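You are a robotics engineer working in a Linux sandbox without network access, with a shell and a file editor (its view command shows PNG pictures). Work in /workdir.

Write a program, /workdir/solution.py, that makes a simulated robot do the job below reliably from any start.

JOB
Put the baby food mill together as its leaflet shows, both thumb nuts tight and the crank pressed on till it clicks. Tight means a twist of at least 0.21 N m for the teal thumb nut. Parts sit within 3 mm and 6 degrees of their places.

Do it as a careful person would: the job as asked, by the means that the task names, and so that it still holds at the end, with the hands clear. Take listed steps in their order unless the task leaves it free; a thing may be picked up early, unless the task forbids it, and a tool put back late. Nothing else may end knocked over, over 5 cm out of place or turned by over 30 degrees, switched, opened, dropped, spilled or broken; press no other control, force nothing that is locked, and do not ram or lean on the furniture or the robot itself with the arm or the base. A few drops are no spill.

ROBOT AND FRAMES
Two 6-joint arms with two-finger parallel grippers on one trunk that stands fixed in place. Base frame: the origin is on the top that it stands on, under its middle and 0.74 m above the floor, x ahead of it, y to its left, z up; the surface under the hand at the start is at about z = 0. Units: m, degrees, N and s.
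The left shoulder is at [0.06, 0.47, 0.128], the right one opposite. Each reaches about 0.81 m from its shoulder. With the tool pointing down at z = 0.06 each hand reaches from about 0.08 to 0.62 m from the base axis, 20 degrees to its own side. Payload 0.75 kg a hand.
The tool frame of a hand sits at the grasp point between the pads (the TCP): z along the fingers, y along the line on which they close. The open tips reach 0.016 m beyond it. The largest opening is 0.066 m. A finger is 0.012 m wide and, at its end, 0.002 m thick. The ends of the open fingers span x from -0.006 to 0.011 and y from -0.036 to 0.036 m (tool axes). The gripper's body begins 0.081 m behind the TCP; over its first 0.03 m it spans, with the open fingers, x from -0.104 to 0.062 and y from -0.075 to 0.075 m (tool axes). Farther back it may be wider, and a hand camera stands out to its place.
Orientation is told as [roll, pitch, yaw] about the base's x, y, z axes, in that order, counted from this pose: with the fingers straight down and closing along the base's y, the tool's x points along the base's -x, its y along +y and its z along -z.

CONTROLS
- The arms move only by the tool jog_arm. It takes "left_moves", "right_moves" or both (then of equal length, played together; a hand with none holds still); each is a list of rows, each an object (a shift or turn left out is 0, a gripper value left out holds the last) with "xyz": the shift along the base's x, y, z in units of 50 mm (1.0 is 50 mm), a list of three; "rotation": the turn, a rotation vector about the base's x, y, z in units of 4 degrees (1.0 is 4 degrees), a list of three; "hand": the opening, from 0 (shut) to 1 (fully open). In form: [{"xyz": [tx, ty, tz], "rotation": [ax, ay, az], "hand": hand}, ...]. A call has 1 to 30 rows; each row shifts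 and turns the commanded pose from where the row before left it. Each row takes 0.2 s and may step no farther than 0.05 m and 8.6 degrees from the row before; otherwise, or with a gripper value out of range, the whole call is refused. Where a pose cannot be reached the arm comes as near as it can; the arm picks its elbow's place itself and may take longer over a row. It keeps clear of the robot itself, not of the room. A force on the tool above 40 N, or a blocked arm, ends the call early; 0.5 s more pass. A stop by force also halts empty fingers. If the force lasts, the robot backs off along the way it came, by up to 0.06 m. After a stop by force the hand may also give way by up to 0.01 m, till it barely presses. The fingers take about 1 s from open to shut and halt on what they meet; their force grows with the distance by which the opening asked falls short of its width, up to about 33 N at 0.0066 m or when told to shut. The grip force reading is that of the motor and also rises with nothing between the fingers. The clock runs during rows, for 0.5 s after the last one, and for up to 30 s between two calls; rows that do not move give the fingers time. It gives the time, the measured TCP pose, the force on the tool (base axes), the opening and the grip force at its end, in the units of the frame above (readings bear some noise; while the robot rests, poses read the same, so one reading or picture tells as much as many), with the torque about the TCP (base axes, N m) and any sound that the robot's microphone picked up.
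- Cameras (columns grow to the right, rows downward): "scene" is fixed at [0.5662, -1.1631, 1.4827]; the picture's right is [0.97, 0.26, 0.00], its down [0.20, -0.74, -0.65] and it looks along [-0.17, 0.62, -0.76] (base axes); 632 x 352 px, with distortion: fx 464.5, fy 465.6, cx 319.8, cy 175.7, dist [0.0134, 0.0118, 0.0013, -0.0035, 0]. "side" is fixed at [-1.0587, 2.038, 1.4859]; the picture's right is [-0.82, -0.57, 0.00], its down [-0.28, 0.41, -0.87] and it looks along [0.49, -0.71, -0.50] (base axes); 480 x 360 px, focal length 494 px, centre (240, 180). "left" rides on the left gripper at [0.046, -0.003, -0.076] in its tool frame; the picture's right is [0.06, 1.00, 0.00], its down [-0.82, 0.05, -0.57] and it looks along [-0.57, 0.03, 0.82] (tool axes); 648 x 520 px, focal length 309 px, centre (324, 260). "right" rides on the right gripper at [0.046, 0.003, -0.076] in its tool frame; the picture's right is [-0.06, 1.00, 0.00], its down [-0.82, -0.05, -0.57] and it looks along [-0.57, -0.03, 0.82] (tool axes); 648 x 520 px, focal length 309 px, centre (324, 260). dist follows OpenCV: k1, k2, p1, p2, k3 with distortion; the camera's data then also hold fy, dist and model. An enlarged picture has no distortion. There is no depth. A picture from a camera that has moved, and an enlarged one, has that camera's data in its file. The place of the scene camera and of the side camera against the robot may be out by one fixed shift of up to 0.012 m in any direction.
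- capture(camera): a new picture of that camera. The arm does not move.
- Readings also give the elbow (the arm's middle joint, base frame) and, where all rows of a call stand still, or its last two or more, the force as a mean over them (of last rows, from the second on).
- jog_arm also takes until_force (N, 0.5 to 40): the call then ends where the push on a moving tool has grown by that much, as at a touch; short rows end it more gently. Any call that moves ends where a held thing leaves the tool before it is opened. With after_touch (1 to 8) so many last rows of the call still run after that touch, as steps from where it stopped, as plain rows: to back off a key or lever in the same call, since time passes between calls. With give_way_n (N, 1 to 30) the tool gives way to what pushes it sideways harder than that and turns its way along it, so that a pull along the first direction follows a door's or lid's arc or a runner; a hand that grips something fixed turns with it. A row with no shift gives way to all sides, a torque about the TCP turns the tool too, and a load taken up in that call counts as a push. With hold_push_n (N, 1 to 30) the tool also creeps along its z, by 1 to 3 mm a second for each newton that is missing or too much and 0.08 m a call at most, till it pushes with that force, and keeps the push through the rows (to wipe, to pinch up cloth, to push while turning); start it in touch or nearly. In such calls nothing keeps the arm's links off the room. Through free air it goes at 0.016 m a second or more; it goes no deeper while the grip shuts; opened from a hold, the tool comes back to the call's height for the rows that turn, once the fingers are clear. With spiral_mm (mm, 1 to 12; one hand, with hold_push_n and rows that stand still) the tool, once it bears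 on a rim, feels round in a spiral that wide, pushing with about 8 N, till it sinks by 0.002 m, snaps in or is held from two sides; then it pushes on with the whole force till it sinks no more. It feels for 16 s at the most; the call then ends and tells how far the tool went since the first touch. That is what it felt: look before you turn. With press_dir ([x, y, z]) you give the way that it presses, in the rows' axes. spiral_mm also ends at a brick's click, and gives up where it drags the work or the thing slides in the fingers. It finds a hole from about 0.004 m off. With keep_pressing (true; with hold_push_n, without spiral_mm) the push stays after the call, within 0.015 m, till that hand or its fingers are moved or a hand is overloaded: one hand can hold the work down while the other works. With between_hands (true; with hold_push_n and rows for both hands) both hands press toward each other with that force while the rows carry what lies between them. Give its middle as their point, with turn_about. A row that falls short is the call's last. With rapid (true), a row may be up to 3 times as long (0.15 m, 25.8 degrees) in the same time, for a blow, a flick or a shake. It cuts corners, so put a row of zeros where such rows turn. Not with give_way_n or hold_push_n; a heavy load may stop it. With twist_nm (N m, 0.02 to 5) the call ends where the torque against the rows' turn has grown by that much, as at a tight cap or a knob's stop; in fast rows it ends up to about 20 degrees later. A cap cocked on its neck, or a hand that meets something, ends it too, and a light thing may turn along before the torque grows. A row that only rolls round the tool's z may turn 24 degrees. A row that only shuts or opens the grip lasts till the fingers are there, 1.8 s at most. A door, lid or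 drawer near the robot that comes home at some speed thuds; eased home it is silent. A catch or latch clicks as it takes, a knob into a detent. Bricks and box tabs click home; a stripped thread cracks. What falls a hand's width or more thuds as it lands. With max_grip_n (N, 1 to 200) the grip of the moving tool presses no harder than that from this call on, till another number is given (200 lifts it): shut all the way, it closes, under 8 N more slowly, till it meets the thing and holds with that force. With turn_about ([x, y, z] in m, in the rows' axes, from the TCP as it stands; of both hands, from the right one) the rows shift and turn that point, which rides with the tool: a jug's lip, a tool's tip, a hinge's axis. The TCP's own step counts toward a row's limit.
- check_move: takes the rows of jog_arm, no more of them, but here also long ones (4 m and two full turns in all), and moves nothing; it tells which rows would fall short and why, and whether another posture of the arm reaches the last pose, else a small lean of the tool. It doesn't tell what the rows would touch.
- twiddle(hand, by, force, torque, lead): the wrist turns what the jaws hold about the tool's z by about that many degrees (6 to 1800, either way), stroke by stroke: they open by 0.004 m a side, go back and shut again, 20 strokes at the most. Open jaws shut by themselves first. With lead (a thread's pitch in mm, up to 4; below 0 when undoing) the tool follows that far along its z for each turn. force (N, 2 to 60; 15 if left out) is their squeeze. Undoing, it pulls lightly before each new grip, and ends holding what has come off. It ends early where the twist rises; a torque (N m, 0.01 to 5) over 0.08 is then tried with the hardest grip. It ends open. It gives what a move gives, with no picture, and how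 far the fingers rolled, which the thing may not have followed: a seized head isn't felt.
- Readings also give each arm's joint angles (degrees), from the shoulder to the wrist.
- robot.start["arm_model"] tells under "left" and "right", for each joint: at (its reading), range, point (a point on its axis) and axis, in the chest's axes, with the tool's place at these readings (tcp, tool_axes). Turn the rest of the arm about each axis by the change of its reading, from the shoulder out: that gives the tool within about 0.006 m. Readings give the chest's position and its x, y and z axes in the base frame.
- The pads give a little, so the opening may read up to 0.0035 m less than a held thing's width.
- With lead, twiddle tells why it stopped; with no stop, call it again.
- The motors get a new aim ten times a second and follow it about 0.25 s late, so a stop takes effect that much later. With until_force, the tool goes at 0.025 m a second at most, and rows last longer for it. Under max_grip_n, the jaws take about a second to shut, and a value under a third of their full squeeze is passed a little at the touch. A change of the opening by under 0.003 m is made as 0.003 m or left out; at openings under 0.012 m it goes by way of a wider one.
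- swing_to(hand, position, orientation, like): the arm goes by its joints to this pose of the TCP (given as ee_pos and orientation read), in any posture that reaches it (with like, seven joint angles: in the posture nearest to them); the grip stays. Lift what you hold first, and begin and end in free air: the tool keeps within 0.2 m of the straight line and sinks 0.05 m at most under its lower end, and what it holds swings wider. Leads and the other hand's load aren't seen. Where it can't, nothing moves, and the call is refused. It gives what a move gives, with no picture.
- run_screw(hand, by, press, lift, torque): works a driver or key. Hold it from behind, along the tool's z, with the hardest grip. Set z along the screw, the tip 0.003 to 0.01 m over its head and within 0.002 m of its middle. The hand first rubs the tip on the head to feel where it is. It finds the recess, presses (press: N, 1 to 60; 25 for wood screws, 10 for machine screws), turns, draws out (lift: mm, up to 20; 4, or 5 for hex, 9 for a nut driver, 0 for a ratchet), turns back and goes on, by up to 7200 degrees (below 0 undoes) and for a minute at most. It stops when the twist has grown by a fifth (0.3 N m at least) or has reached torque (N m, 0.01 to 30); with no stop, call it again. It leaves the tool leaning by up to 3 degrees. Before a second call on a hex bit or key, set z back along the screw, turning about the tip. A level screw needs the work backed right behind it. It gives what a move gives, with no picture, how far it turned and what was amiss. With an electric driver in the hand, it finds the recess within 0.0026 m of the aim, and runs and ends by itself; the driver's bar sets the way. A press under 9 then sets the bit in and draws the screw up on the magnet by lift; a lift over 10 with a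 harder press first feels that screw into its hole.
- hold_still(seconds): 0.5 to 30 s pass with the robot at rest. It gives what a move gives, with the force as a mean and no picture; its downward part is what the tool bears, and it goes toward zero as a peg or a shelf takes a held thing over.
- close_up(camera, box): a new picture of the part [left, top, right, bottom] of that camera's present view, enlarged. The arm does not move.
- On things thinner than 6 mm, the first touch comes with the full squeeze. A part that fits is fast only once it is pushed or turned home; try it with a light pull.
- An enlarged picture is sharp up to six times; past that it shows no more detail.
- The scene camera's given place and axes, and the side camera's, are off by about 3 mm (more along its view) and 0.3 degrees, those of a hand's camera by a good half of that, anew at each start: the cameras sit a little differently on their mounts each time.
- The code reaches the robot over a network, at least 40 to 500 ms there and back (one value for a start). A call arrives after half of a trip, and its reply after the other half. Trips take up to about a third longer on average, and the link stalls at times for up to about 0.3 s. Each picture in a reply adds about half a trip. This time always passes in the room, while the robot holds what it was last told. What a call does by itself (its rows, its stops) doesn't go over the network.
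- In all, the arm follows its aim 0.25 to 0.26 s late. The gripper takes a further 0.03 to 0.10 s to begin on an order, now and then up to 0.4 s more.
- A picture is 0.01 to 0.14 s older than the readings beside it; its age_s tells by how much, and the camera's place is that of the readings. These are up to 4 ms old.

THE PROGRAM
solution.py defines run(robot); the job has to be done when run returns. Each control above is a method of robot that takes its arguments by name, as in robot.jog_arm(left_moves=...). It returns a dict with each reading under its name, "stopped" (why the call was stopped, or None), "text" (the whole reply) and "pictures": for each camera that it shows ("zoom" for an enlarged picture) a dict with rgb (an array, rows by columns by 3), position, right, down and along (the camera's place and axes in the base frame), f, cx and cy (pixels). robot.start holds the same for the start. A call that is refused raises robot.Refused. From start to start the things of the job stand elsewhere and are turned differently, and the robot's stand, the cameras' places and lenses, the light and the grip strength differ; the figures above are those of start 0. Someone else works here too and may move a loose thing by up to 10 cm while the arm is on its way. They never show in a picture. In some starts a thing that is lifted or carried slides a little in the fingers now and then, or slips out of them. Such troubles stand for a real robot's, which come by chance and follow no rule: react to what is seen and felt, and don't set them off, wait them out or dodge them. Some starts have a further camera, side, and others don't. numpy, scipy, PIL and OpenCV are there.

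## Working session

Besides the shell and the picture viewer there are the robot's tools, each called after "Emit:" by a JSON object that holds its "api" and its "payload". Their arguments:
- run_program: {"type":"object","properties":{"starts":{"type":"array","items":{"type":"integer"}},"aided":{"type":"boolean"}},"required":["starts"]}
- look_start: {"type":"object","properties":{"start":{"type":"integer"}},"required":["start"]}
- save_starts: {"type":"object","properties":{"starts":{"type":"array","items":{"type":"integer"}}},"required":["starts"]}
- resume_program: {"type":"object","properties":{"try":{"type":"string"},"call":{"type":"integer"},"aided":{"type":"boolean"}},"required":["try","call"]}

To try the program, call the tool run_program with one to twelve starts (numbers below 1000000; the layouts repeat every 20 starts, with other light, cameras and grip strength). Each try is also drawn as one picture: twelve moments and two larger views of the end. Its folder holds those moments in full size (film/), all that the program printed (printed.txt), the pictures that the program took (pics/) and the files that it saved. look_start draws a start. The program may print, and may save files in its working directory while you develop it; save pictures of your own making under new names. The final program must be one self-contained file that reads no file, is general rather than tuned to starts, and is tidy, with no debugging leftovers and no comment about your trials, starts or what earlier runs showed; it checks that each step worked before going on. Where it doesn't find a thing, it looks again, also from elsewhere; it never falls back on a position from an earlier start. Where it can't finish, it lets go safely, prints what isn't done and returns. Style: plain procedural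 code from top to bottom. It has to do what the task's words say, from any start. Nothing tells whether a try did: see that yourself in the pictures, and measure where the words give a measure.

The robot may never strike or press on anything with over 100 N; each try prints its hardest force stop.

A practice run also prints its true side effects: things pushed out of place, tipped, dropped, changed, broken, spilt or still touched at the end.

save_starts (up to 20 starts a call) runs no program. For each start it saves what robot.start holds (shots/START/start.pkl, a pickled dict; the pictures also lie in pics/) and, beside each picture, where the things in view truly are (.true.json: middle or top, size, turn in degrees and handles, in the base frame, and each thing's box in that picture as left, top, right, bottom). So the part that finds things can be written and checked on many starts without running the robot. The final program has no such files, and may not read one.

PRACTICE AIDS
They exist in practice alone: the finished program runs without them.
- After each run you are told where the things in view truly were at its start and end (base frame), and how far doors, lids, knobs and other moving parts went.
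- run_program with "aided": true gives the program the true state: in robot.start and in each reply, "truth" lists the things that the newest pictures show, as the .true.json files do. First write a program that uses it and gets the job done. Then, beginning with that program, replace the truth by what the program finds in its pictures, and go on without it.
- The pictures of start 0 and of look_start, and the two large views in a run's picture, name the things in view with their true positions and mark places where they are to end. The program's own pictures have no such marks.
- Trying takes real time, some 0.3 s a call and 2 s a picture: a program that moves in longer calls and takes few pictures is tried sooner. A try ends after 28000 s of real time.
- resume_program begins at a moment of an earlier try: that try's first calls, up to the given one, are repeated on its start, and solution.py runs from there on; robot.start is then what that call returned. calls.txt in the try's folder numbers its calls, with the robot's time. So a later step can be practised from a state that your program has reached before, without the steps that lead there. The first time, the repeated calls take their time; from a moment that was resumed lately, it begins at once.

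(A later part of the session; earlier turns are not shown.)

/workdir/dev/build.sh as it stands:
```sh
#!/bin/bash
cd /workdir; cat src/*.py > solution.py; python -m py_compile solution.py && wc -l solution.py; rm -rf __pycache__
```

```bash
cd /workdir; grep -n "do not get round" runs/065_start119/log.txt; grep -n -B25 -A14 "do not get round" runs/065_start119/log.txt | cut -c1-220; cat src/j_fasten.py src/k_job.py
```

```text
116:[c460 v39 t17] !! pick the fingers do not get round the nut
117:[c460 v39 t17] PRINT Trying again: the fingers do not get round the nut.
91-[c422 v30 t12] glide l [ 3.8  2.6  1.2  0.1 -0.   0.7] F [ 0. -0.  0.]
92-[c423 v30 t12] glide r [ 0.2  0.9 -1.9 -0.3  0.2  0.1] F [2. 4. 1.]
93-[c423 v30 t12] MARK nut2
94-[c428 v32 t13] inspect nut True 0.95 [ 301. -259.   13.] up [-0.02 -0.    1.  ]
95-[c428 v32 t14] plan_for nut DETOUR ('right', 0.2, 'w', 29, 49, 'tilt', 0, [-1.3, -2.2, 5.0])
96-[c429 v32 t14] grip r 49 -> 49.0 0.0
97-[c431 v33 t15] sharpen 0.9 [ 301.5 -258.9   12.6] [-0.    0.01  1.  ]
98-[c432 v33 t15] glide r [-2.2 -1.2 -2.1  0.1  0.1  0. ] F [ 1. -0. -1.]
99-[c433 v34 t15] sharpen 0.88 [ 301.4 -258.8   12.1] [-0.01  0.01  1.  ]
100-[c436 v34 t15] glide r [-0.1 -0.4 -1.  -0.1 -0.2 -0.2] F [ 1.  0. -1.]
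101-[c437 v34 t15] grip r 0 -> 29.0 32.9
102-[c438 v34 t15] glide r [ 0.8  1.5 -0.4 -0.  -0.1 -0.3] F [-1. -1. -2.]
103-[c439 v35 t15] load 0.92 slid [-1.1  0.  -0.5 -0.   0.   0. ] at [334.   -2.2  34.9  -0.3   0.7  80.8]
104-[c441 v36 t15] load 0.85 slid [ 0.2 -0.3  0.4  0.   0.   0. ] at [  85.5 -137.    22.3    0.3    0.1  104. ]
105-[c442 v36 t15] glide r [-0.5 -0.2 -0.9 -0.2 -0.2 -0.1] F [-1. -1. -2.]
106-[c446 v36 t16] glide r [-1.6 -1.2 -2.1 -0.4  0.1 -0.3] F [-1. -2.  6.]
107-[c447 v36 t16] grip r 40 -> 39.800000000000004 0.1
108-[c448 v36 t16] glide r [-0.5  1.6  0.1  0.1  0.  -0. ] F [ 1.  0. -2.]
109-[c450 v37 t16] inspect nut True 0.94 [162. -13.   9.] up [-0.   -0.01  1.  ]
110-[c450 v37 t16] plan_for nut direct ('left', 0.1, 'w', 29, 49, 'tilt', 0, [-0.6, 2.4, 5.0])
111-[c452 v37 t16] grip l 49 -> 49.5 0.0
112-[c454 v38 t17] sharpen 0.9 [162.6 -14.3   8.2] [ 0.01 -0.01  1.  ]
113-[c455 v38 t17] glide l [0.9 2.6 0.1 0.  0.4 0.1] F [ 0.  0. -1.]
114-[c456 v39 t17] sharpen 0.87 [162.7 -14.    8.3] [ 0.01 -0.    1.  ]
115-[c460 v39 t17] glide l [ 1.5 -3.2  2.4 -1.3  0.2  0.2] F [ 0.  0. -1.]
116:[c460 v39 t17] !! pick the fingers do not get round the nut
117:[c460 v39 t17] PRINT Trying again: the fingers do not get round the nut.
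118-[c463 v40 t18] inspect nut True 0.66 [162. -13.   8.] up [-0.01 -0.01  1.  ]
119-[c463 v40 t18] plan_for nut direct ('left', 0.1, 'w', 29, 49, 'tilt', 0, [0.0, 2.5, 5.0])
120-[c465 v40 t18] grip l 49 -> 49.5 0.2
121-[c467 v41 t19] sharpen 0.87 [162.2 -14.2   8.2] [-0.01 -0.01  1.  ]
122-[c468 v41 t19] glide l [ 1.3  0.4  0.9  0.1  0.5 -0.1] F [ 0. -2.  1.]
123-[c469 v42 t19] sharpen 0.85 [162.3 -14.2   7.9] [-0.01 -0.    1.  ]
124-[c473 v42 t19] glide l [-0.8 -0.3 -0.3  0.   0.6  0. ] F [ 0.  2. -2.]
125-[c474 v42 t19] grip l 0 -> 28.299999999999997 32.7
126-[c475 v42 t19] glide l [ 1.2  0.8  1.2 -0.1  0.2  0.1] F [ 0.  1. -1.]
127-[c476 v43 t20] load 0.89 slid [ 0.1  0.6  0.2 -0.  -0.   0. ] at [  85.7 -134.9   28.7   -0.2    0.3   83.1]
128-[c478 v44 t20] load 0.89 slid [-0.1 -0.2 -0.  -0.   0.  -0. ] at [-71.5  -2.5 168.1   0.4  -0.5 119.7]
129-[c480 v45 t21] register r 0.87 [ 0.1 -0.5 -0.9  0.3  0.1 -0. ]
130-[c481 v46 t21] register l 0.93 [ 0.5 -1.1 -0.   0.1 -0.1 -0.1]
131-[c482 v47 t21] register r 0.81 [-1.   0.  -0.6  0.1  0.   0.1]


# ---------------------------------------------------------------- the nuts and the crank

NUT_SEAT = 141 * MM
STROKE = 150


def steady(hand, x):
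    """Hold the light stand by the column at x, clear of the other hand as that turns."""
    swept = [apply(tool(OTHER[hand]) @ turn('z', spin), hand_cloud()) for spin in range(0, 360, 45)]
    points = np.vstack([near(scenery(), world['stand'])] + swept)
    poses = [frame((x * MM, 0, height * MM)) @ turn('z', bearing) @ turn('y', tilt) @ DOWN @ frame((-PAD * MM, 0, (8 - TIP) * MM))
             for height in (50, 64) for bearing in ANY for tilt in (45, 55, -45, -55)]
    costs = [effort(hand, world['stand'] @ pose, 46, points, -0.06 * (world['stand'] @ pose)[:3, 2]) for pose in poses]
    if min(costs) == np.inf:
        raise Trouble(f'the {hand} hand finds no hold on the stand')
    pose = world['stand'] @ poses[np.argmin(costs)]
    world['failed'].append(pose)
    grip(hand, 46)
    travel(hand, posture(hand, pose @ frame((0, 0, -0.06))))
    for back in (0.025, 0):
        register(look(hand))
        glide(hand, pose @ frame((0, 0, -back)), within=(9, 9) if back else (0.9, 4))
    grip(hand, 0)
    if abs(opening(hand) - 21) > 6:
        raise Trouble(f'the {hand} hand has no hold on the stand')
    world['failed'].pop()


def wrist(hand):
    """The wrist's angle, clockwise as the hand looks."""
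    return -SIDE[hand] * np.degrees(joints(hand)[5])


def roll(hand, degrees, rest=0, **options):
    """Turn the wrist alone, clockwise as the hand looks. Tells whether it went all the way."""
    count = int(abs(degrees) / 23) + 1
    axis = -SIDE[hand] * chain(hand, arms[hand]['command'])[1][3:, 5]
    reply = call('jog_arm', **{hand + '_moves': [{'rotation': (axis * degrees / count / 4).tolist()}] * count + [{'xyz': [0, 0, 0]}] * rest}, **options)
    last = joints(hand)[5] if reply['stopped'] else arms[hand]['command'][5] - SIDE[hand] * np.radians(degrees)
    arms[hand]['command'] = np.r_[arms[hand]['command'][:5], last]
    return not reply['stopped']


def nut_height(hand, x):
    """How far above the bridge the nut on this post is seen to be."""
    view = register(look(hand), (3, 3, 1.5, 0.3, 0.3, 1), 7)
    pose = world['stand'] @ frame((x * MM, 0, world['fitted'][-1][1][2, 3]))
    others = view['hands'] + bodies(mill()[:-1])
    move, share, _ = fit([view], bodies([('nut', pose)]), others, pose, (0.5, 0.5, 4, 0.5, 0.5, 0.1), 4)
    if share * overlap(view, 'nut', move @ pose, others) < 0.4:
        raise Trouble('the nut is not on its post')
    world['fitted'][-1] = ('nut', frame((x * MM, 0, (move @ pose)[2, 3])))
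    return (move @ pose)[2, 3] - NUT_SEAT


def take_nut(hand, x, height, start, force):
    """Shut the fingers round the nut on this post, with the wrist turned to an angle. Gives the wrist's own friction."""
    roll(hand, start - 6 - wrist(hand))
    over = world['stand'] @ frame((x * MM, 0, NUT_SEAT + height + (7 + TIP) * MM)) @ DOWN
    for _ in range(3):
        if np.abs(glide(hand, alike(over, tool(hand)), within=(1.2, 2.5))[:3]).max() < 4 * MM:
            roll(hand, 6, 2)
            friction = max(twist(hand), 0)
            grip(hand, 0, force)
            if abs(opening(hand) - 28) < 4:
                return friction
            grip(hand, 40)
    raise Trouble('the fingers do not get round the nut')


def twist(hand):
    return state['reply'][hand + '_wrist_torque'][2]


def tighten(hand, x, height):
    """Turn the nut on with a hard grip, by small steps. Tells whether it took well more than the twist that is asked."""
    friction, most = take_nut(hand, x, height, -40, 200), 0
    for _ in range(30):
        roll(hand, 2.5, 3)
        most = max(most, twist(hand) - friction)
        if most > 0.4:
            break
    grip(hand, 40)
    return most > 0.3


def screw_down(hand, x):
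    """Run the nut down its thread in strokes with a light grip, then tighten it."""
    for _ in range(18):
        height = nut_height(hand, x)
        take_nut(hand, x, height, -STROKE, 11)
        free = roll(hand, 2 * STROKE, twist_nm=0.12)
        grip(hand, 40)
        if not free:
            wake(hand)
        if height < (0.3 if free else 2.5) * MM and tighten(hand, x, height):
            world['fitted'][-1] = ('nut', frame((x * MM, 0, NUT_SEAT)))
            return
    raise Trouble('the nut does not come tight')


def fasten(x):
    """Screw on the nut that lies on the post at x, with the hand on that side, while the other hand holds the stand."""
    hand = 'left' if x * world['stand'][1, 0] > 0 else 'right'
    over = frame((x * MM, 0, NUT_SEAT + 0.05)) @ DOWN
    if world['setbacks'] or np.linalg.norm(gap(tool(hand), alike(world['stand'] @ over, tool(hand))) * (1, 1, 1, 0.1, 0.1, 0)) > 0.03:
        park(OTHER[hand])
        grip(hand, 40)
        if face(hand, middle('stand', world['stand']), 0.3, (62, 52, 72)):
            follow_stand(look(hand))
        travel(hand, posture(hand, alike(world['stand'] @ over, pointing((0, 0, 0), -60 * SIDE[hand]))))
    steady(OTHER[hand], -x)
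    screw_down(hand, x)
    let_go(OTHER[hand], 46, 0.05)
    glide(hand, raised(tool(hand), 0.02))


def clicked():
    return 'snap' in state['heard'] or 'click' in state['heard']


def press_home():
    """Press on the crank's hub with shut fingers until it clicks."""
    top, points = frame(apply(world['fitted'][-1][1], (0, 0, 23 * MM))), scenery()
    ways = [(hand, top @ turn('z', bearing) @ DOWN @ frame((-PAD * MM, 0, -TIP * MM))) for hand in HANDS for bearing in ANY]
    hand, touch = min(ways, key=lambda way: effort(way[0], raised(world['stand'] @ way[1], 0.01), 0, points, 0.03 * UP))
    park(OTHER[hand])
    grip(hand, 0)
    travel(hand, posture(hand, raised(world['stand'] @ touch, 0.035)))
    view = look(hand)
    follow_stand(view)
    register(view)
    glide(hand, raised(world['stand'] @ touch, 4 * MM), within=(1, 2))
    for force in (12, 22, 30):
        if force < 30 or not clicked():
            call('jog_arm', **{hand + '_moves': [{'xyz': [0, 0, 0]}] * 12}, hold_push_n=force)
    if not clicked():
        call('jog_arm', **{hand + '_moves': [{'xyz': [0, 0, -0.04]}] * 25}, until_force=40)
    wake(hand)
    if not clicked():
        raise Trouble('the crank does not click')


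# ---------------------------------------------------------------- the job

STEPS = [('cup', 0), ('hopper', 0), ('sieve', 0), ('paddle', 0), ('sleeve', 0), ('bridge', 0), ('nut', POST), ('nut', -POST), ('crank', 0)]


def fetch(kind, x, askew):
    """Take a part so that it can be put in its place, by way of the table if need be. Gives the hand that holds it.

    askew is its pose if it is already at the mill but does not sit right."""
    for _ in range(4):
        thing = find(kind, seat_of(kind, x)[:3, 3]) if askew is None else dict(kind=kind, pose=askew, score=0.6)
        askew = None
        plan, stops = plan_for(thing, spun(kind, seat_of(kind, x)), FITS[kind][2] * MM)
        if plan:
            pick(thing, plan)
            if not stops:
                return plan['hand']
            set_down(plan['hand'], stops)
    raise Trouble(f'no hand finds a way to take the {kind}')


def recover():
    """Get the hands empty and clear after a step has failed."""
    for hand, way in product(HANDS, (put_aside, put_back, put_here)):
        try:
            if holds(hand):
                wake(hand)
                way(hand)
            elif arms[hand]['held'] or state['reply'][hand + '_grasp_force'] > 4:
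                world['last'] = tool(hand)[:3, 3]
                let_go(hand, 46)
                wake(hand)
        except Trouble as trouble:
            print(f'While clearing the hands: {trouble}.')


def persist(step, *arguments):
    """Carry out a step, and try it again where it fails."""
    for _ in range(4):
        try:
            return step(*arguments)
        except Trouble as trouble:
            print(f'Trying again: {trouble}.')
            world['setbacks'] += 1
            recover()
    return step(*arguments)


def put_on(kind, x):
    """Bring a part to its place and see that it sits there."""
    askew, hand = None, None
    for world['setbacks'] in range(9):
        state['goal'], views = None, []
        try:
            hand = fetch(kind, x, askew)
            insert(hand, kind, x)
            views = both_views(hand, kind, state['goal'])
        except Trouble as trouble:
            print(f'Trying again: {trouble}.')
            at_mill = hand and state['goal'] is not None and not holds(hand)
            recover()
            if not at_mill:
                askew = None
                continue
        askew, seated = persist(look_at_mill, kind, state['goal'], views)
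        if seated:
            seat = inv(world['stand']) @ askew
            world['fitted'].append((kind, frame(seat[:3, 3] * UP) if kind in ON_POSTS else seat))
            return
        print(f'The {kind} does not sit in its place.')
    raise Trouble(f'the {kind} could not be put in its place')


def prepare():
    """Calibrate both arms on the stand, and see what lies about."""
    world['wanted'] = [kind for kind in KINDS if kind != 'stand']
    for hand in HANDS:
        wake(hand)
    sightings = []
    persist(park, 'right')
    for hand in HANDS[::-1]:
        persist(park, OTHER[hand])
        sightings = persist(calibrate, hand, sightings)
    for hand in HANDS:
        persist(park, OTHER[hand])
        find_tray(hand, persist(survey, hand))


def assemble(steps):
    """Work through the steps, and strike each off once it is done."""
    while steps:
        kind, x = steps[0]
        world['wanted'] = list(dict(steps))
        state['heard'] = ''
        put_on(kind, x)
        if kind == 'nut':
            persist(fasten, x)
        if kind == 'crank':
            persist(press_home)
        steps.pop(0)


def run(robot):
    steps = list(STEPS)
    set_up(robot)
    try:
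        prepare()
        assemble(steps)
        print('The mill is put together.')
    except (Trouble, robot.Refused) as trouble:
        print(f"Giving up: {trouble}. Not done: {', '.join(kind for kind, _ in steps)}.")
        recover()
    for hand in HANDS:
        try:
            park(hand)
        except Trouble as trouble:
            print(f'The {hand} hand is not parked: {trouble}.')
```

```bash
cd /workdir; dev/build.sh; cat src/a_geom.py src/b_parts.py
```

```text
1923 solution.py
from functools import lru_cache
from itertools import product
from math import acos, atan2, cos, hypot, sin

import cv2
import numpy as np
from scipy.optimize import least_squares
from scipy.spatial import ConvexHull
from scipy.spatial.transform import Rotation

MM = 0.001
UP = np.array([0.0, 0.0, 1.0])


# ---------------------------------------------------------------- rigid motions

def frame(position=(0, 0, 0), axes=None):
    T = np.eye(4)
    T[:3, 3] = position
    if axes is not None:
        T[:3, :3] = axes
    return T


def turn(axis, degrees):
    vector = np.eye(3)['xyz'.index(axis)] if isinstance(axis, str) else unit(axis)
    return frame(axes=cv2.Rodrigues(vector * np.radians(degrees))[0])


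def unit(vector):
    vector = np.asarray(vector, float)
    return vector / np.maximum(np.linalg.norm(vector, axis=-1, keepdims=True), 1e-12)


def inv(T):
    return frame(-T[:3, :3].T @ T[:3, 3], T[:3, :3].T)


def apply(T, points):
    return np.asarray(points, float) @ T[:3, :3].T + T[:3, 3]


def motion(step):
    """The transform of a small step: a shift and a rotation vector."""
    return frame(step[:3], cv2.Rodrigues(np.array(step[3:], float))[0])


def step_of(T):
    return np.r_[T[:3, 3], Rotation.from_matrix(T[:3, :3]).as_rotvec()]


def gap(A, B):
    """Shift and rotation vector, in base axes, that lead from pose A to pose B."""
    return np.r_[B[:3, 3] - A[:3, 3], Rotation.from_matrix(B[:3, :3] @ A[:3, :3].T).as_rotvec()]


def nudged(T, step):
    return frame(T[:3, 3] + step[:3], motion(step)[:3, :3] @ T[:3, :3])


def raised(T, height):
    return frame((0, 0, height)) @ T


def angle(a, b):
    return np.degrees(np.arccos(np.clip(unit(a) @ unit(b), -1, 1)))


# ---------------------------------------------------------------- meshes, drawn in millimetres

COLOURS = ['other', 'teal', 'green', 'orange', 'yellow', 'red', 'cream', 'steel', 'tray', 'finger']


def lathe(colour, profile, x=0.0, sides=32):
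    """A solid of revolution; its (radius, height) profile climbs the outer wall."""
    around = np.arange(sides) * 2 * np.pi / sides
    ring = np.c_[np.cos(around), np.sin(around)] * (1 + np.pi ** 2 / (3 * sides ** 2))
    points = np.vstack([np.c_[ring * r + (x, 0), np.full(sides, z)] for r, z in profile])
    faces = []
    for i in range(len(profile)):
        j = (i + 1) % len(profile)
        for k in range(sides):
            m = (k + 1) % sides
            if profile[i][0] > 0:
                faces.append((i * sides + k, i * sides + m, j * sides + m))
            if profile[j][0] > 0:
                faces.append((i * sides + k, j * sides + m, j * sides + k))
    return points, np.array(faces), colour


def hull(colour, points):
    """The convex solid round the points."""
    points = np.array(points, float)
    shell = ConvexHull(points)
    faces = shell.simplices.copy()
    a, b, c = points[faces.T]
    inward = np.sum(np.cross(b - a, c - a) * shell.equations[:, :3], 1) < 0
    faces[inward] = faces[inward, ::-1]
    return points, faces, colour


def box(colour, xs, ys, zs, T=np.eye(4)):
    return hull(colour, apply(T, [(x, y, z) for x in xs for y in ys for z in zs]))


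def slab(colour, half_x, half_y, corner, zs):
    """A plate with rounded corners."""
    arc = np.radians(np.linspace(0, 90, 7))
    return hull(colour, [(sx * (half_x - corner + corner * np.cos(a)), sy * (half_y - corner + corner * np.sin(a)), z)
                         for a in arc for sx in (-1, 1) for sy in (-1, 1) for z in zs])


def solid(*pieces):
    """One mesh of several pieces, with its edges and the two faces at each."""
    points, faces, colours, edges, sides = [], [], [], [], []
    for P, F, colour in pieces:
        _, first, same = np.unique(np.round(P, 4) + 0.0, axis=0, return_index=True, return_inverse=True)
        F = first[same.ravel()][F] + len(points)
        met = {}
        for k, face in enumerate(F, len(faces)):
            for a, b in zip(face, np.roll(face, 1)):
                if (b, a) in met:
                    edges.append((a, b))
                    sides.append((k, met[b, a]))
                met[a, b] = k
        points += list(P * MM)
        faces += list(F)
        colours += [COLOURS.index(colour)] * len(F)
    points, faces, edges, sides = map(np.array, (points, faces, edges, sides))
    a, b, c = points[faces.T]
    normals = unit(np.cross(b - a, c - a))
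    bend = np.sum(normals[sides[:, 0]] * normals[sides[:, 1]], 1)
    keep = bend < 0.9999
    return dict(points=points, faces=faces, colours=np.array(colours), normals=normals,
                edges=edges[keep], sides=sides[keep], crease=bend[keep] < 0.85)


def cloud_of(mesh, spacing=3 * MM):
    """Points all over the surface of a mesh."""
    points = []
    for a, b, c in mesh['points'][mesh['faces']]:
        count = int(max(np.linalg.norm(b - a), np.linalg.norm(c - a)) / spacing) + 1
        u, v = np.mgrid[:count + 1, :count + 1].reshape(2, -1, 1) / count
        points.append((a + u * (b - a) + v * (c - a))[(u + v)[:, 0] < 1.001])
    points = np.vstack(points)
    return points[np.unique(np.round(points / spacing), axis=0, return_index=True)[1]]


def shell_of(points, margin):
    """The corners and planes of the convex hull, with the room to be left round it."""
    shell = ConvexHull(points)
    return points[shell.vertices], np.unique(np.round(shell.equations, 5), axis=0), margin


# ---------------------------------------------------------------- the mill and the hand

POST = 72
PAD = 3
TIP = 16
DOWN = frame(axes=np.diag([-1.0, 1.0, -1.0]))


def tube(colour, outer, bore, chamfer, bottom, top, x=0.0, sides=24):
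    return lathe(colour, [(bore + chamfer, bottom), (outer, bottom), (outer, top), (bore + chamfer, top),
                          (bore, top - chamfer), (bore, bottom + chamfer)], x, sides)


MESHES = dict(
    stand=solid(slab('teal', 99.7, 54.8, 25, (4.5, 17.3)),
                lathe('teal', [(32.7, 17.5), (32.7, 23.8), (28.3, 23.8), (28.3, 17.5)], sides=40),
                *[lathe('teal', [(0, 17.3), (12.8, 17.3), (10, 79), (0, 79)], x, 20) for x in (-POST, POST)],
                *[lathe('steel', [(0, 79), (4.9, 79), (4.9, 139.5), (3.85, 140.5), (3.85, 152.5), (3, 154), (0, 154)], x, 16)
                  for x in (-POST, POST)]),
    cup=solid(lathe('green', [(0, 0), (27, 0), (27, 48), (24.5, 48), (24.5, 3), (0, 3)], sides=40)),
    hopper=solid(lathe('orange', [(21.5, 0), (33.8, 0), (33.8, 9.3), (53.7, 56.1), (51.2, 57), (31.9, 12), (31.9, 6.6), (21.5, 6.6)], sides=48),
                 *[tube('orange', 10.4, 5.45, 2.2, 5, 57, x) for x in (-POST, POST)],
                 *[box('orange', (50 * s, 63 * s), (-3, 3), (34.5, 54.5)) for s in (-1, 1)]),
    sieve=solid(lathe('steel', [(0, 0), (31, 0), (31, 3), (0, 3)], sides=40),
                lathe('cream', [(0, 3), (7, 3), (7, 17), (4.5, 17), (3.4, 15.8), (3.4, 4), (0, 4)], sides=24)),
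    paddle=solid(lathe('steel', [(0, 0), (2.2, 0), (3, 1), (3, 14), (4, 21), (4, 64), (3, 64.5), (3, 76), (0, 76)], sides=16),
                 lathe('yellow', [(0, 14), (9, 14), (9, 21), (0, 21)], sides=24),
                 *[box('yellow', (9, 28), (-1, 1), (-9, 9), turn('z', a) @ frame((0, 0, 10.6)) @ turn('x', 30)) for a in (0, 180)]),
    sleeve=solid(lathe('green', [(5.6, 0), (8.5, 0), (9, 0.5), (9, 24.5), (8.5, 25), (5.6, 25), (4.4, 23.8), (4.4, 1.2)], sides=24)),
    bridge=solid(box('cream', (-62, -10), (-8, 8), (0, 12)), box('cream', (10, 62), (-8, 8), (0, 12)),
                 tube('cream', 13, 4.4, 2.3, 0, 12), *[tube('cream', 13, 5.5, 2.3, 0, 12, x) for x in (-POST, POST)]),
    nut=solid(lathe('teal', [(4.2, 0), (9, 0), (9, 4), (14.5, 4), (14.5, 15.6), (4.9, 16), (4.2, 15.3)], sides=24)),
    crank=solid(lathe('red', [(0, 15), (3.3, 15), (3.3, 1.5), (4.6, 0), (12.5, 0), (12.5, 23), (0, 23)], sides=28),
                box('red', (10, 39.8), (-4.6, 4.6), (16, 22)),
                lathe('red', [(0, 22), (6, 22), (8, 28), (8, 42), (5.9, 45), (0, 45)], 36, 20)))
TRAY_RIM = [box('tray', (-130, 130), (111 * s, 115 * s), (0, 10)) for s in (-1, 1)] + [
    box('tray', (126 * s, 130 * s), (-115, 115), (0, 10)) for s in (-1, 1)]
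MESHES.update({'left tray': solid(*TRAY_RIM, box('tray', (-76, -54), (40, 46), (4, 20))),
               'right tray': solid(*TRAY_RIM, box('tray', (63, 77), (-62, -48), (4, 20)))})
TRAY_HALF = np.array([130, 115]) * MM
TRAY_FLOOR = 4 * MM

# For each kind: its colour, whether it is round, and the ways (in its own axes) that may point down as it lies about.
KINDS = dict(
    stand=('teal', False, [(0, 0, -1)]),
    cup=('green', True, [(0, 0, -1), (1, 0, 0)]),
    hopper=('orange', False, [(0, 0, -1), (0, 1, -0.4), (0, 0, 1)]),
    sieve=('steel', True, [(0, 0, -1), (14, 0, 24)]),
    paddle=('yellow', False, [(0, 0, -1), (0, 1, 0.12), (0, 1, -1.43), (1, 0.3, 0.4), (1, 0, -5)]),
    sleeve=('green', True, [(0, 0, -1), (1, 0, 0)]),
    bridge=('cream', False, [(0, 0, -1), (0, 1, 0)]),
    nut=('teal', True, [(0, 0, -1), (1, 0, 0)]),
    crank=('red', False, [(0, 0, -1), (0.12, 1, 0), (0.12, -1, 0), (-0.5, 0, 1), (0.6, 0, -1)]))
ON_POSTS = ('hopper', 'bridge')
# Parts that look much the same from either end: the radius of an edge that tells the ends apart, and twice their middle's height.
TELLTALES = dict(cup=(24.5, 48), nut=(9, 19.6))


@lru_cache(None)
def cloud(kind):
    return cloud_of(MESHES[kind])


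def resting(kind, down):
    """The pose of a part that lies over the origin with this way of its own pointing down."""
    T = frame(axes=Rotation.align_vectors([-UP], [unit(down)])[0].as_matrix())
    points = apply(T, MESHES[kind]['points'])
    return frame(-np.r_[(points.min(0) + points.max(0))[:2] / 2, points[:, 2].min()]) @ T


def middle(kind, pose):
    points = MESHES[kind]['points']
    return apply(pose, (points.min(0) + points.max(0)) / 2)


def heart(kind, pose):
    """The middle of that much of a part as has its colour."""
    mesh = MESHES[kind]
    points = mesh['points'][mesh['faces'][mesh['colours'] == COLOURS.index(KINDS[kind][0])].ravel()]
    return apply(pose, (points.min(0) + points.max(0)) / 2)


def extent(kind):
    return np.linalg.norm(np.ptp(MESHES[kind]['points'], axis=0))


@lru_cache(None)
def hand_model(width):
    """A hand that is open by this many whole millimetres, in its tool frame: its meshes and its convex shells."""
    blades, roots = [], []
    for side in (1, -1):
        tip, knee, bump, root = ([(x, side * (width / 2 + y), z) for x in xs for y in ys] for xs, ys, z in (
            ((-2, 8), (0, 1.6), TIP), ((-19.7, 17.7), (5, 23.9), -33), ((-25, 27), (6.3, 27), -46), ((-22, 20), (8, 28), -81)))
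        blades.append(hull('finger', tip + knee))
        roots.append(hull('finger', knee + bump + root))
    body = [box('other', (-25, 25), (-75, 75), (-111, -81)), box('other', (-104, -20), (-23, 23), (-150, -94)),
            box('other', (-32, 32), (-35, 35), (-230, -111)), box('other', (20, 62), (-20, 20), (-111, -78))]
    shells = [shell_of(piece[0] * MM, margin * MM) for group, margin in ((blades, 0), (roots, 2), (body, 5)) for piece in group]
    return dict(blades=solid(*blades), fingers=solid(*blades, *roots), whole=solid(*blades, *roots, *body), shells=shells)


@lru_cache(None)
def hand_cloud():
    return cloud_of(hand_model(66)['whole'], 12 * MM)
```

```bash
cd /workdir; cat src/c_vision.py src/d_arm.py
```

```text
# ---------------------------------------------------------------- pictures and edge fitting

# Each colour's hue, the spread of it, its least saturation and how far its hue drifts in glare.
HUES = dict(teal=(177, 20, 0.36, 0), green=(100, 26, 0.36, 0), orange=(23, 11, 0.5, 4), yellow=(49, 12, 0.36, 3), red=(358, 11, 0.42, 0))


def ramp(value, low, high):
    return np.clip((value - low) / (high - low), 0, 1)


def view_of(picture, gains=(1, 1, 1)):
    """A picture with its camera and, for each colour of the parts, a map of how well the pixels match it."""
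    raw = cv2.GaussianBlur(np.asarray(picture['rgb'], np.float32) / 255, (0, 0), 0.8)
    rgb = np.minimum(raw * (1 + (np.float32(gains) - 1) * ramp(raw.min(2, keepdims=True), 0.97, 0.8)), 1)
    hue, saturation, value = cv2.split(cv2.cvtColor(rgb, cv2.COLOR_RGB2HSV))
    maps = np.zeros((len(COLOURS),) + hue.shape, np.float32)
    glare = ramp(raw.max(2), 0.82, 0.97)
    for colour, (centre, spread, least, drift) in HUES.items():
        off = np.abs((hue - centre - drift * glare + 180) % 360 - 180) - abs(drift) * glare
        maps[COLOURS.index(colour)] = (ramp(off, spread + 6, spread - 2) * ramp(saturation / least + 0.35 * glare, 0.8, 1.2)
                                       * ramp(value, 0.05, 0.11))
    warm = rgb[..., 0] - np.maximum(rgb[..., 2] + 0.01 - 0.045 * ramp(value, 0.6, 0.85), rgb[..., 1] - 0.035)
    maps[COLOURS.index('cream')] = (ramp(warm + ramp(value, 0.85, 0.97) * 0.04, -0.01, 0.02) * ramp(saturation, 0.42, 0.3)
                                    * ramp(value, 0.25, 0.4))
    red, green, blue = cv2.split(np.log(cv2.GaussianBlur(rgb, (0, 0), 1.2) + 0.02))
    greenish, bluish = green - (red + blue) / 2, blue - red
    table = (greenish > 0.085) & (saturation < 0.25) & (value > 0.3)
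    bluish -= np.median(bluish[table]) if table.mean() > 0.04 else -0.035
    greyish = ramp(greenish, 0.085, 0.055) * ramp(saturation, 0.45, 0.35)
    maps[COLOURS.index('tray')] = greyish * ramp(bluish, 0.09, 0.14)
    maps[COLOURS.index('steel')] = greyish * ramp(bluish, 0.14, 0.09) * ramp(value, 0.2, 0.3)
    lab = cv2.cvtColor(rgb, cv2.COLOR_RGB2Lab)
    u, _, vt = np.linalg.svd(np.c_[picture['right'], picture['down'], picture['along']])
    return dict(raw=raw, lab=lab, maps=maps, shine=maps[COLOURS.index('steel')] * ramp(lab[..., 0], 55, 70),
                camera=frame(picture['position'], u @ vt), f=picture['f'],
                centre=np.array([picture['cx'] - 0.5, picture['cy'] - 0.5]), size=np.array(hue.shape[::-1]))


def shrunk(image, factor):
    rows, columns = np.array(image.shape) // factor
    return cv2.resize(np.float32(image[:rows * factor, :columns * factor]), (columns, rows), interpolation=cv2.INTER_AREA)


def gleam(view, colour):
    """A map of where a face of this colour may be washed out by glare."""
    return 0.8 * (colour != 'steel') * (1 - view['maps'][COLOURS.index(colour)]) * view['shine']


def pixels(view, points):
    local = apply(inv(view['camera']), points)
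    return view['centre'] + view['f'] * local[..., :2] / np.maximum(local[..., 2:], 1e-3)


def rays(view, spots):
    """Directions through pixels, in the camera's axes, of depth one."""
    spots = np.atleast_2d(spots)
    return np.c_[(spots - view['centre']) / view['f'], np.ones(len(spots))]


def cast(view, bodies, spots):
    """Depth, colour, normal and body number of what each pixel should show."""
    through = rays(view, spots).astype(np.float32)
    depth, colour = np.full(len(through), 9.0), np.zeros(len(through), int)
    normal, owner = np.zeros((len(through), 3)), np.full(len(through), -1)
    for number, (mesh, pose) in enumerate(bodies):
        T = inv(view['camera']) @ pose
        points, normals = apply(T, mesh['points']), mesh['normals'] @ T[:3, :3].T
        near = np.arange(len(through))
        if points[:, 2].min() > 0.002:
            flat = points[:, :2] / points[:, 2:]
            near = np.flatnonzero(np.all((through[:, :2] >= flat.min(0)) & (through[:, :2] <= flat.max(0)), 1))
        offset = np.sum(normals * points[mesh['faces'][:, 0]], 1)
        front = np.flatnonzero(offset < 0)
        a, b, c = points[mesh['faces'][front].T]
        inside = np.ones((len(near), len(front)), bool)
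        for p, q in ((a, b), (b, c), (c, a)):
            inside &= through[near] @ np.cross(p, q).T.astype(np.float32) <= 0
        ray, face = np.nonzero(inside)
        ray, face = near[ray], front[face]
        far = offset[face] / np.minimum(np.sum(normals[face] * through[ray], 1), -1e-9)
        order = np.argsort(-far)
        order = order[far[order] < depth[ray[order]]]
        ray, face = ray[order], face[order]
        depth[ray], colour[ray], normal[ray], owner[ray] = far[order], mesh['colours'][face], normals[face], number
    return depth, colour, normal, owner


def outline(view, bodies, others, most):
    """Points on the edges of the bodies that the view should show, with the way across them and the colours beside."""
    ends = []
    for mesh, pose in bodies:
        eye = apply(inv(pose), view['camera'][:3, 3])
        facing = np.sum(mesh['normals'] * (eye - mesh['points'][mesh['faces'][:, 0]]), 1) > 0
        one, two = facing[mesh['sides'].T]
        ends.append(apply(pose, mesh['points'][mesh['edges'][(one != two) | (one & mesh['crease'])]]))
    ends = np.vstack(ends)
    ends = ends[apply(inv(view['camera']), ends)[..., 2].min(1) > 0.01]
    flat = pixels(view, ends)
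    shown = np.all((flat.max(1) > 0) & (flat.min(1) < view['size']), 1)
    ends, flat = ends[shown], flat[shown]
    along = flat[:, 1] - flat[:, 0]
    run = np.r_[0, np.cumsum(np.minimum(np.linalg.norm(along, axis=1), view['size'][0]))]
    marks = np.arange(0.5, run[-1], max(2.5, run[-1] / most))
    k = np.searchsorted(run, marks) - 1
    share = ((marks - run[k]) / (run[k + 1] - run[k]))[:, None]
    points = ends[k, 0] * (1 - share) + ends[k, 1] * share
    across = unit(along[k][:, ::-1] * (1, -1))
    spots = pixels(view, points)
    shown = np.all((spots > 4) & (spots < view['size'] - 5), 1)
    points, across, spots = points[shown], across[shown], spots[shown]
    depth, colour, normal, owner = (x.reshape(2, len(spots), *x.shape[1:]) for x in
                                    cast(view, bodies + others, np.r_[spots - 0.7 * across, spots + 0.7 * across]))
    distance = apply(inv(view['camera']), points)[:, 2]
    pixel = distance / view['f']
    grazing = np.abs(np.sum(normal * unit(rays(view, spots)), 2))
    touching = np.abs(depth - distance) < 0.3 * MM + 1.5 * pixel / np.maximum(grazing, 0.12)
    seen = np.any(touching & (owner >= 0) & (owner < len(bodies)), 0) & np.all(touching | (depth > distance), 0)
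    jump = ~touching.all(0) | (colour[0] != colour[1])
    keep = seen & (jump | (np.sum(normal[0] * normal[1], 1) < 0.85))
    return dict(points=points[keep], across=across[keep], spots=spots[keep], colours=colour[:, keep], jump=jump[keep])


def edge_candidates(view, line, reach):
    """For each outline point, the three best edges across it: their offsets in pixels and their weights."""
    steps = np.arange(-reach - 4, reach + 5, dtype=np.float32)
    grid = (line['spots'][:, None] + line['across'][:, None] * steps[:, None]).astype(np.float32)
    side = (line['across'][:, None, ::-1] * (1.2, -1.2)).astype(np.float32)

    def sample(image):
        return sum(cv2.remap(image, grid + k * side, None, cv2.INTER_LINEAR, borderMode=cv2.BORDER_REPLICATE)
                   for k in (-1, 0, 1)) / 3

    lab, shine = sample(view['lab']), sample(view['shine'])
    slope = np.linalg.norm(lab[:, 2:] - lab[:, :-2], axis=2)[:, 2:-2]
    before, now, after = slope[:, :-2], slope[:, 1:-1], slope[:, 2:]
    first, second = line['colours']
    gate = np.where((first == second)[:, None], 0.15, np.full(now.shape, 0.3))
    known = np.zeros(len(first), bool)
    for colour in np.unique(line['colours']):
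        if COLOURS[colour] in HUES or COLOURS[colour] == 'cream':
            match = np.maximum(sample(view['maps'][colour]), 0.25 * shine * (COLOURS[colour] in HUES))
            low = np.maximum(match[:, :-8], match[:, 2:-6]), np.minimum(match[:, :-8], match[:, 2:-6])
            high = np.maximum(match[:, 8:], match[:, 6:-2]), np.minimum(match[:, 8:], match[:, 6:-2])
            score = np.where(((first == colour) & (second == colour))[:, None], 0.35 * low[0] * high[0],
                             np.where((first == colour)[:, None], low[0] * (1 - 0.9 * high[1]), high[0] * (1 - 0.9 * low[1])))
            here = (first == colour) | (second == colour)
            gate[here] = np.maximum(gate[here] * known[here, None], score[here])
            known |= here
    weight = np.where((now >= before) & (now > after), np.maximum(gate, 0.08) * now ** 2 / (now ** 2 + 16), 0)
    fine = 0.5 * (after - before) / np.maximum(2 * now - before - after, 1e-6)
    best = np.argsort(-weight * np.exp(-0.5 * (steps[4:-4] / reach) ** 2), axis=1)[:, :3]
    return np.take_along_axis(steps[4:-4] + np.clip(fine, -0.5, 0.5), best, 1), np.take_along_axis(weight, best, 1)


def fit(views, bodies, others, origin, spread, search, most=900):
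    """Move the bodies as one until their edges lie on those of the views.

    spread is the doubt about the three shifts (mm) and turns (degrees) in the frame origin, search how far off (mm) an
    edge is first sought. Gives the move, the share of the colour edges that were found, and the remaining doubt."""
    prior = np.diag(1 / np.r_[np.array(spread[:3]) * MM, np.radians(spread[3:])] ** 2)
    state, information, share = np.eye(4), prior, 0.0
    widths = [search * MM * 0.55 ** k for k in range(9) if search * 0.55 ** k > 0.9] + [0.8 * MM] * 2
    for width in widths:
        now = origin @ state
        moved = [(mesh, now @ inv(origin) @ pose) for mesh, pose in bodies]
        rows = []
        for view in views:
            line = outline(view, moved, others, most)
            if len(line['points']) < 8:
                continue
            local = apply(inv(view['camera']), line['points'])
            scale = local[:, 2] / view['f']
            offsets, weights = edge_candidates(view, line, int(np.clip(width / np.median(scale), 3, 70)))
            pull = np.c_[line['across'], -np.sum(line['across'] * local[:, :2], 1) / local[:, 2]]
            pull = pull @ view['camera'][:3, :3].T @ now[:3, :3]
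            rows.append((np.c_[pull, np.cross(apply(inv(now), line['points']), pull)], offsets * scale[:, None], weights,
                         scale, np.where(line['colours'][0] != line['colours'][1], 1, 0.3 * line['jump'])))
        if not rows:
            return np.eye(4), 0.0, np.linalg.inv(prior)
        J, offsets, weights, scale, border = (np.concatenate(x) for x in zip(*rows))
        step = np.zeros(6)
        for sigma in width * np.array([0.7, 0.6, 0.5, 0.4, 0.3, 0.25, 0.2]):
            sigma = np.maximum(sigma, 0.8 * scale)[:, None]
            miss = offsets - (J @ step)[:, None]
            like = weights * np.exp(-0.5 * (miss / sigma) ** 2)
            belief = like / (like.sum(1, keepdims=True) + 0.04) * weights / sigma ** 2 * min(1, 60 / len(J))
            information = J.T @ (J * belief.sum(1)[:, None]) + prior
            step = np.linalg.solve(information, J.T @ np.sum(belief * offsets, 1) - prior @ step_of(state))
        state = state @ motion(step)
        found = np.any((np.abs(miss) < np.maximum(0.6 * MM, 1.5 * scale)[:, None]) & (weights > 0.1 * border[:, None]), 1)
        share = found @ border / max(border.sum(), 15)
    return origin @ state @ inv(origin), share, np.linalg.inv(information)


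def silhouette(view, bodies, colour=None):
    """The pixels that the bodies, or their faces of one colour, cover."""
    mask = np.zeros(view['size'][::-1], np.uint8)
    for mesh, pose in bodies:
        eye = apply(inv(pose), view['camera'][:3, 3])
        use = np.sum(mesh['normals'] * (eye - mesh['points'][mesh['faces'][:, 0]]), 1) > 0
        if colour:
            use &= mesh['colours'] == COLOURS.index(colour)
        flat = np.clip(pixels(view, apply(pose, mesh['points'])), -3000, 3000)
        for triangle in np.round(flat[mesh['faces'][use]] * 8).astype(np.int32):
            cv2.fillConvexPoly(mask, triangle, 1, shift=3)
    return mask


# ---------------------------------------------------------------- the arms

HANDS = ('left', 'right')
SIDE = {'left': 1, 'right': -1}
OTHER = {'left': 'right', 'right': 'left'}
JOINTS = [0, 1, 3, 4, 5, 6]
EASY = np.array([[-175, -104, 18, -110, 12, -175], [175, 70, 158, 110, 126, 175]])[:, :, None]
OPEN = 66
state = {}
arms = {}


class Trouble(Exception):
    """A step did not go as it should."""


def call(control, **arguments):
    reply = getattr(state['robot'], control)(**arguments)
    if 'left_ee_pos' in reply:
        state['reply'] = reply
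    state['heard'] += str(reply.get('heard', ''))
    return reply


def set_up(robot):
    state.update(robot=robot, reply=robot.start, heard='', watching=False)
    chest = frame(robot.start['chest position'], np.array(robot.start['chest axes']).T)
    for hand in HANDS:
        model = robot.start['arm_model'][hand]
        u, _, vt = np.linalg.svd(np.array(model['tool_axes']).T)
        arms[hand] = dict(at=np.radians(model['at'])[JOINTS], limits=np.radians(np.clip(np.array(model['range'])[JOINTS], *EASY)),
                          axes=unit(np.array(model['axis'])[JOINTS]) @ chest[:3, :3].T,
                          points=apply(chest, model['point'])[JOINTS], tool=chest @ frame(model['tcp'], u @ vt),
                          offsets=np.zeros(6), footing=np.eye(4), base=np.eye(4), mount=np.eye(4), fingers=np.zeros(6),
                          trim=np.zeros(6), gains=np.ones(3), held=None)
        straight, _, points = chain(hand, np.zeros(6))
        upper, fore, reach = np.diff(np.vstack([points[[1, 2, 4]], straight[:3, 3]]), axis=0)
        arms[hand]['links'] = (*np.linalg.norm([upper, fore, reach], axis=1), atan2(upper[0], upper[2]))
        view = view_of(robot.start['pictures'][hand])
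        arms[hand].update(lens=inv(read_pose(hand)) @ view['camera'], size=view['size'], f=view['f'], command=joints(hand))


def chain(hand, q):
    """The tool's pose for these joint angles, its Jacobian and the joints' places."""
    arm, T, axes, points = arms[hand], np.eye(4), [], []
    for axis, point, change in zip(arm['axes'], arm['points'], q - arm['at']):
        axes.append(T[:3, :3] @ axis)
        points.append(T[:3, :3] @ point + T[:3, 3])
        R = cv2.Rodrigues(axis * change)[0]
        T = T @ frame(point - R @ point, R)
    T, axes, points = T @ arm['tool'], np.array(axes), np.array(points)
    return T, np.r_[np.cross(axes, T[:3, 3] - points).T, axes.T], points


def read_pose(hand):
    axes = Rotation.from_euler('xyz', state['reply'][hand + '_orientation'], degrees=True).as_matrix()
    return frame(state['reply'][hand + '_ee_pos'], axes) @ DOWN


def joints(hand, read=None):
    """The joint angles, made finer with a reading of the tool's pose."""
    q = np.radians(state['reply'][hand + '_joint angles'])[JOINTS]
    T, J, _ = chain(hand, q)
    return q + np.linalg.solve(J.T @ J + 1e-5 * np.eye(6), J.T @ gap(T, read_pose(hand) if read is None else read))


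def tool(hand, q=None):
    """Where the tool truly is, by the calibration."""
    q = joints(hand) if q is None else q
    return arms[hand]['base'] @ chain(hand, q + arms[hand]['offsets'])[0]


def opening(hand):
    return int(round(state['reply'][hand + '_grip_width'] / MM))


def rough_posture(hand, pose, margin=6):
    """Joint readings that put the tool within a millimetre or two of this pose, or None where the arm cannot get there with ease."""
    arm = arms[hand]
    goal = inv(arm['base']) @ pose
    upper, fore, reach, crook = arm['links']
    x, y, z = goal[:3, 3] - reach * goal[:3, 2] - arm['points'][1]
    bend = (x * x + y * y + z * z - upper ** 2 - fore ** 2) / (2 * upper * fore)
    if abs(bend) > 1:
        return None
    bend, bearing = acos(bend), atan2(y, x)
    lean = atan2(hypot(x, y), z) - atan2(fore * sin(bend), upper + fore * cos(bend))
    R = motion((0, 0, 0, 0, -lean - bend, 0))[:3, :3] @ motion((0, 0, 0, 0, 0, -bearing))[:3, :3] @ goal[:3, :3]
    mirror = -SIDE[hand]
    q = np.array([mirror * bearing, lean - crook, bend + crook, mirror * atan2(R[1, 2], R[0, 2]),
                  atan2(hypot(R[0, 2], R[1, 2]), R[2, 2]), mirror * atan2(R[2, 1], -R[2, 0])]) - arm['offsets']
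    return q if np.minimum(q - arm['limits'][:, 0], arm['limits'][:, 1] - q).min() > margin * np.pi / 180 else None


def posture(hand, pose, margin=1):
    """The same, made exact."""
    q = rough_posture(hand, pose, margin)
    for _ in () if q is None else range(2):
        T, J, _ = chain(hand, q + arms[hand]['offsets'])
        q = q + np.linalg.solve(J.T @ J + 1e-5 * np.eye(6), J.T @ gap(T, inv(arms[hand]['base']) @ pose))
    return q


def lag(hand, q, direction):
    """How far the command has to lead each joint: by its sag and, in the direction of travel, by its friction."""
    T, J, points = chain(hand, q)
    centres = np.array([points[1] + points[2], points[2] + points[4], points[4] + T[:3, 3]]) / 2
    load = np.array([sum(J[3:, j] @ np.cross(centre - points[j], UP * weight)
                         for last, centre, weight in zip((1, 2, 4), centres, (7.8, 7.5, 7.5)) if j <= last) for j in range(6)])
    friction = np.array([0.12, 0.06, 0.05, 0.13, 0.13, 0.08]) + 0.1 * np.abs(load)
    return np.radians(np.array([0, 0.14, 0.13, 0.5, 0.3, 0]) * load + direction * friction) + arms[hand]['trim']


def send(hand, path, **options):
    """Command these joint angles one after the other, as rows of the tool. Tells whether all were carried out."""
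    arm, rows, ends = arms[hand], [], [arms[hand]['command']]
    for q in path:
        start = ends[-1]
        step = gap(chain(hand, start)[0], chain(hand, q)[0])
        count = int(max(np.linalg.norm(step[:3]) / 0.047, np.degrees(np.linalg.norm(step[3:])) / 8.2)) + 1
        for k in range(1, count + 1):
            ends.append(start + (q - start) * k / count)
            step = gap(chain(hand, ends[-2])[0], chain(hand, ends[-1])[0])
            rows.append({'xyz': (step[:3] / 0.05).tolist(), 'rotation': (np.degrees(step[3:]) / 4).tolist()})
    for first in range(0, len(rows), 30):
        reply = call('jog_arm', **{hand + '_moves': rows[first:first + 30]}, **options)
        arm['command'] = ends[min(first + 30, len(rows))]
        if reply['stopped'] or 'out of reach' in reply['text']:
            arm['command'] = joints(hand) + lag(hand, joints(hand), 0)
            return False
    return True


def spaced(hand, start, end, speed):
    """Joint angles from start to end, a row's step apart, easing in and out."""
    poses = [chain(hand, start + (end - start) * s)[0] for s in np.linspace(0, 1, 5)]
    steps = np.array([gap(a, b) for a, b in zip(poses, poses[1:])]) * 4
    count = int(np.ceil(max(np.linalg.norm(steps[:, :3], axis=1).max() / (0.2 * speed),
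                            np.degrees(np.linalg.norm(steps[:, 3:], axis=1).max()) / 7)))
    pace = np.ones(max(count, 1)) if count < 4 else np.r_[0.35, 0.7, np.ones(count - 2), 0.7, 0.35]
    return [start + (end - start) * s for s in np.cumsum(pace) / pace.sum()]


def drive(hand, path, learn=0.3):
    """Follow the joint angles, taking up the joints' play on the way and letting it go at the end."""
    before = [joints(hand)] * 3 + path
    aims = [q + lag(hand, q, np.clip((q - past) / np.radians(0.06), -1, 1)) for q, past in zip(path, before)]
    done = send(hand, aims + [aims[-1], path[-1] + lag(hand, path[-1], 0)])
    if done:
        arms[hand]['trim'] = np.clip(arms[hand]['trim'] + learn * (path[-1] - joints(hand)), -0.012, 0.012)
    return done


def glide(hand, pose, speed=0.06, learn=0.3, within=(9, 9)):
    """Move the tool in a straight line, and nudge it until it is within so many millimetres of the pose, sideways and in height.

    Gives what is left of the way: a shift and a rotation vector."""
    start, path = tool(hand), [joints(hand)]
    step = gap(start, pose)
    count = int(max(np.linalg.norm(step[:3]) / (0.2 * speed), np.degrees(np.linalg.norm(step[3:])) / 5)) + 1
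    for k in range(1, count + 1):
        path.append(posture(hand, nudged(start, step * k / count), 0))
        if path[-1] is None or abs(path[-1][5] - path[-2][5]) > 1:
            raise Trouble(f'the {hand} arm is at the end of its reach')
    drive(hand, path[1:], learn)
    for _ in range(3):
        miss = gap(tool(hand), pose)[:3]
        off = np.array([np.hypot(*miss[:2]), abs(miss[2])]) / MM
        if np.any(off > within) and off.max() < 8 and np.linalg.norm(state['reply'][hand + '_wrist_force']) < 18:
            J = chain(hand, joints(hand))[1][:3]
            ease = J * (0.3, 1, 0.05, 1, 1, 0)
            send(hand, [arms[hand]['command'] + ease.T @ np.linalg.solve(J @ ease.T, np.clip(miss, -3 * MM, 3 * MM) * (off > within)[[0, 0, 1]])])
    return gap(tool(hand), pose)


def pointing(position, yaw=0, pitch=0, roll=0):
    return frame(position) @ turn('z', yaw) @ turn('y', pitch) @ turn('x', roll) @ DOWN


def grip(hand, width, force=200):
    call('jog_arm', **{hand + '_moves': [{'hand': min(width / OPEN, 1)}]}, max_grip_n=force)
```

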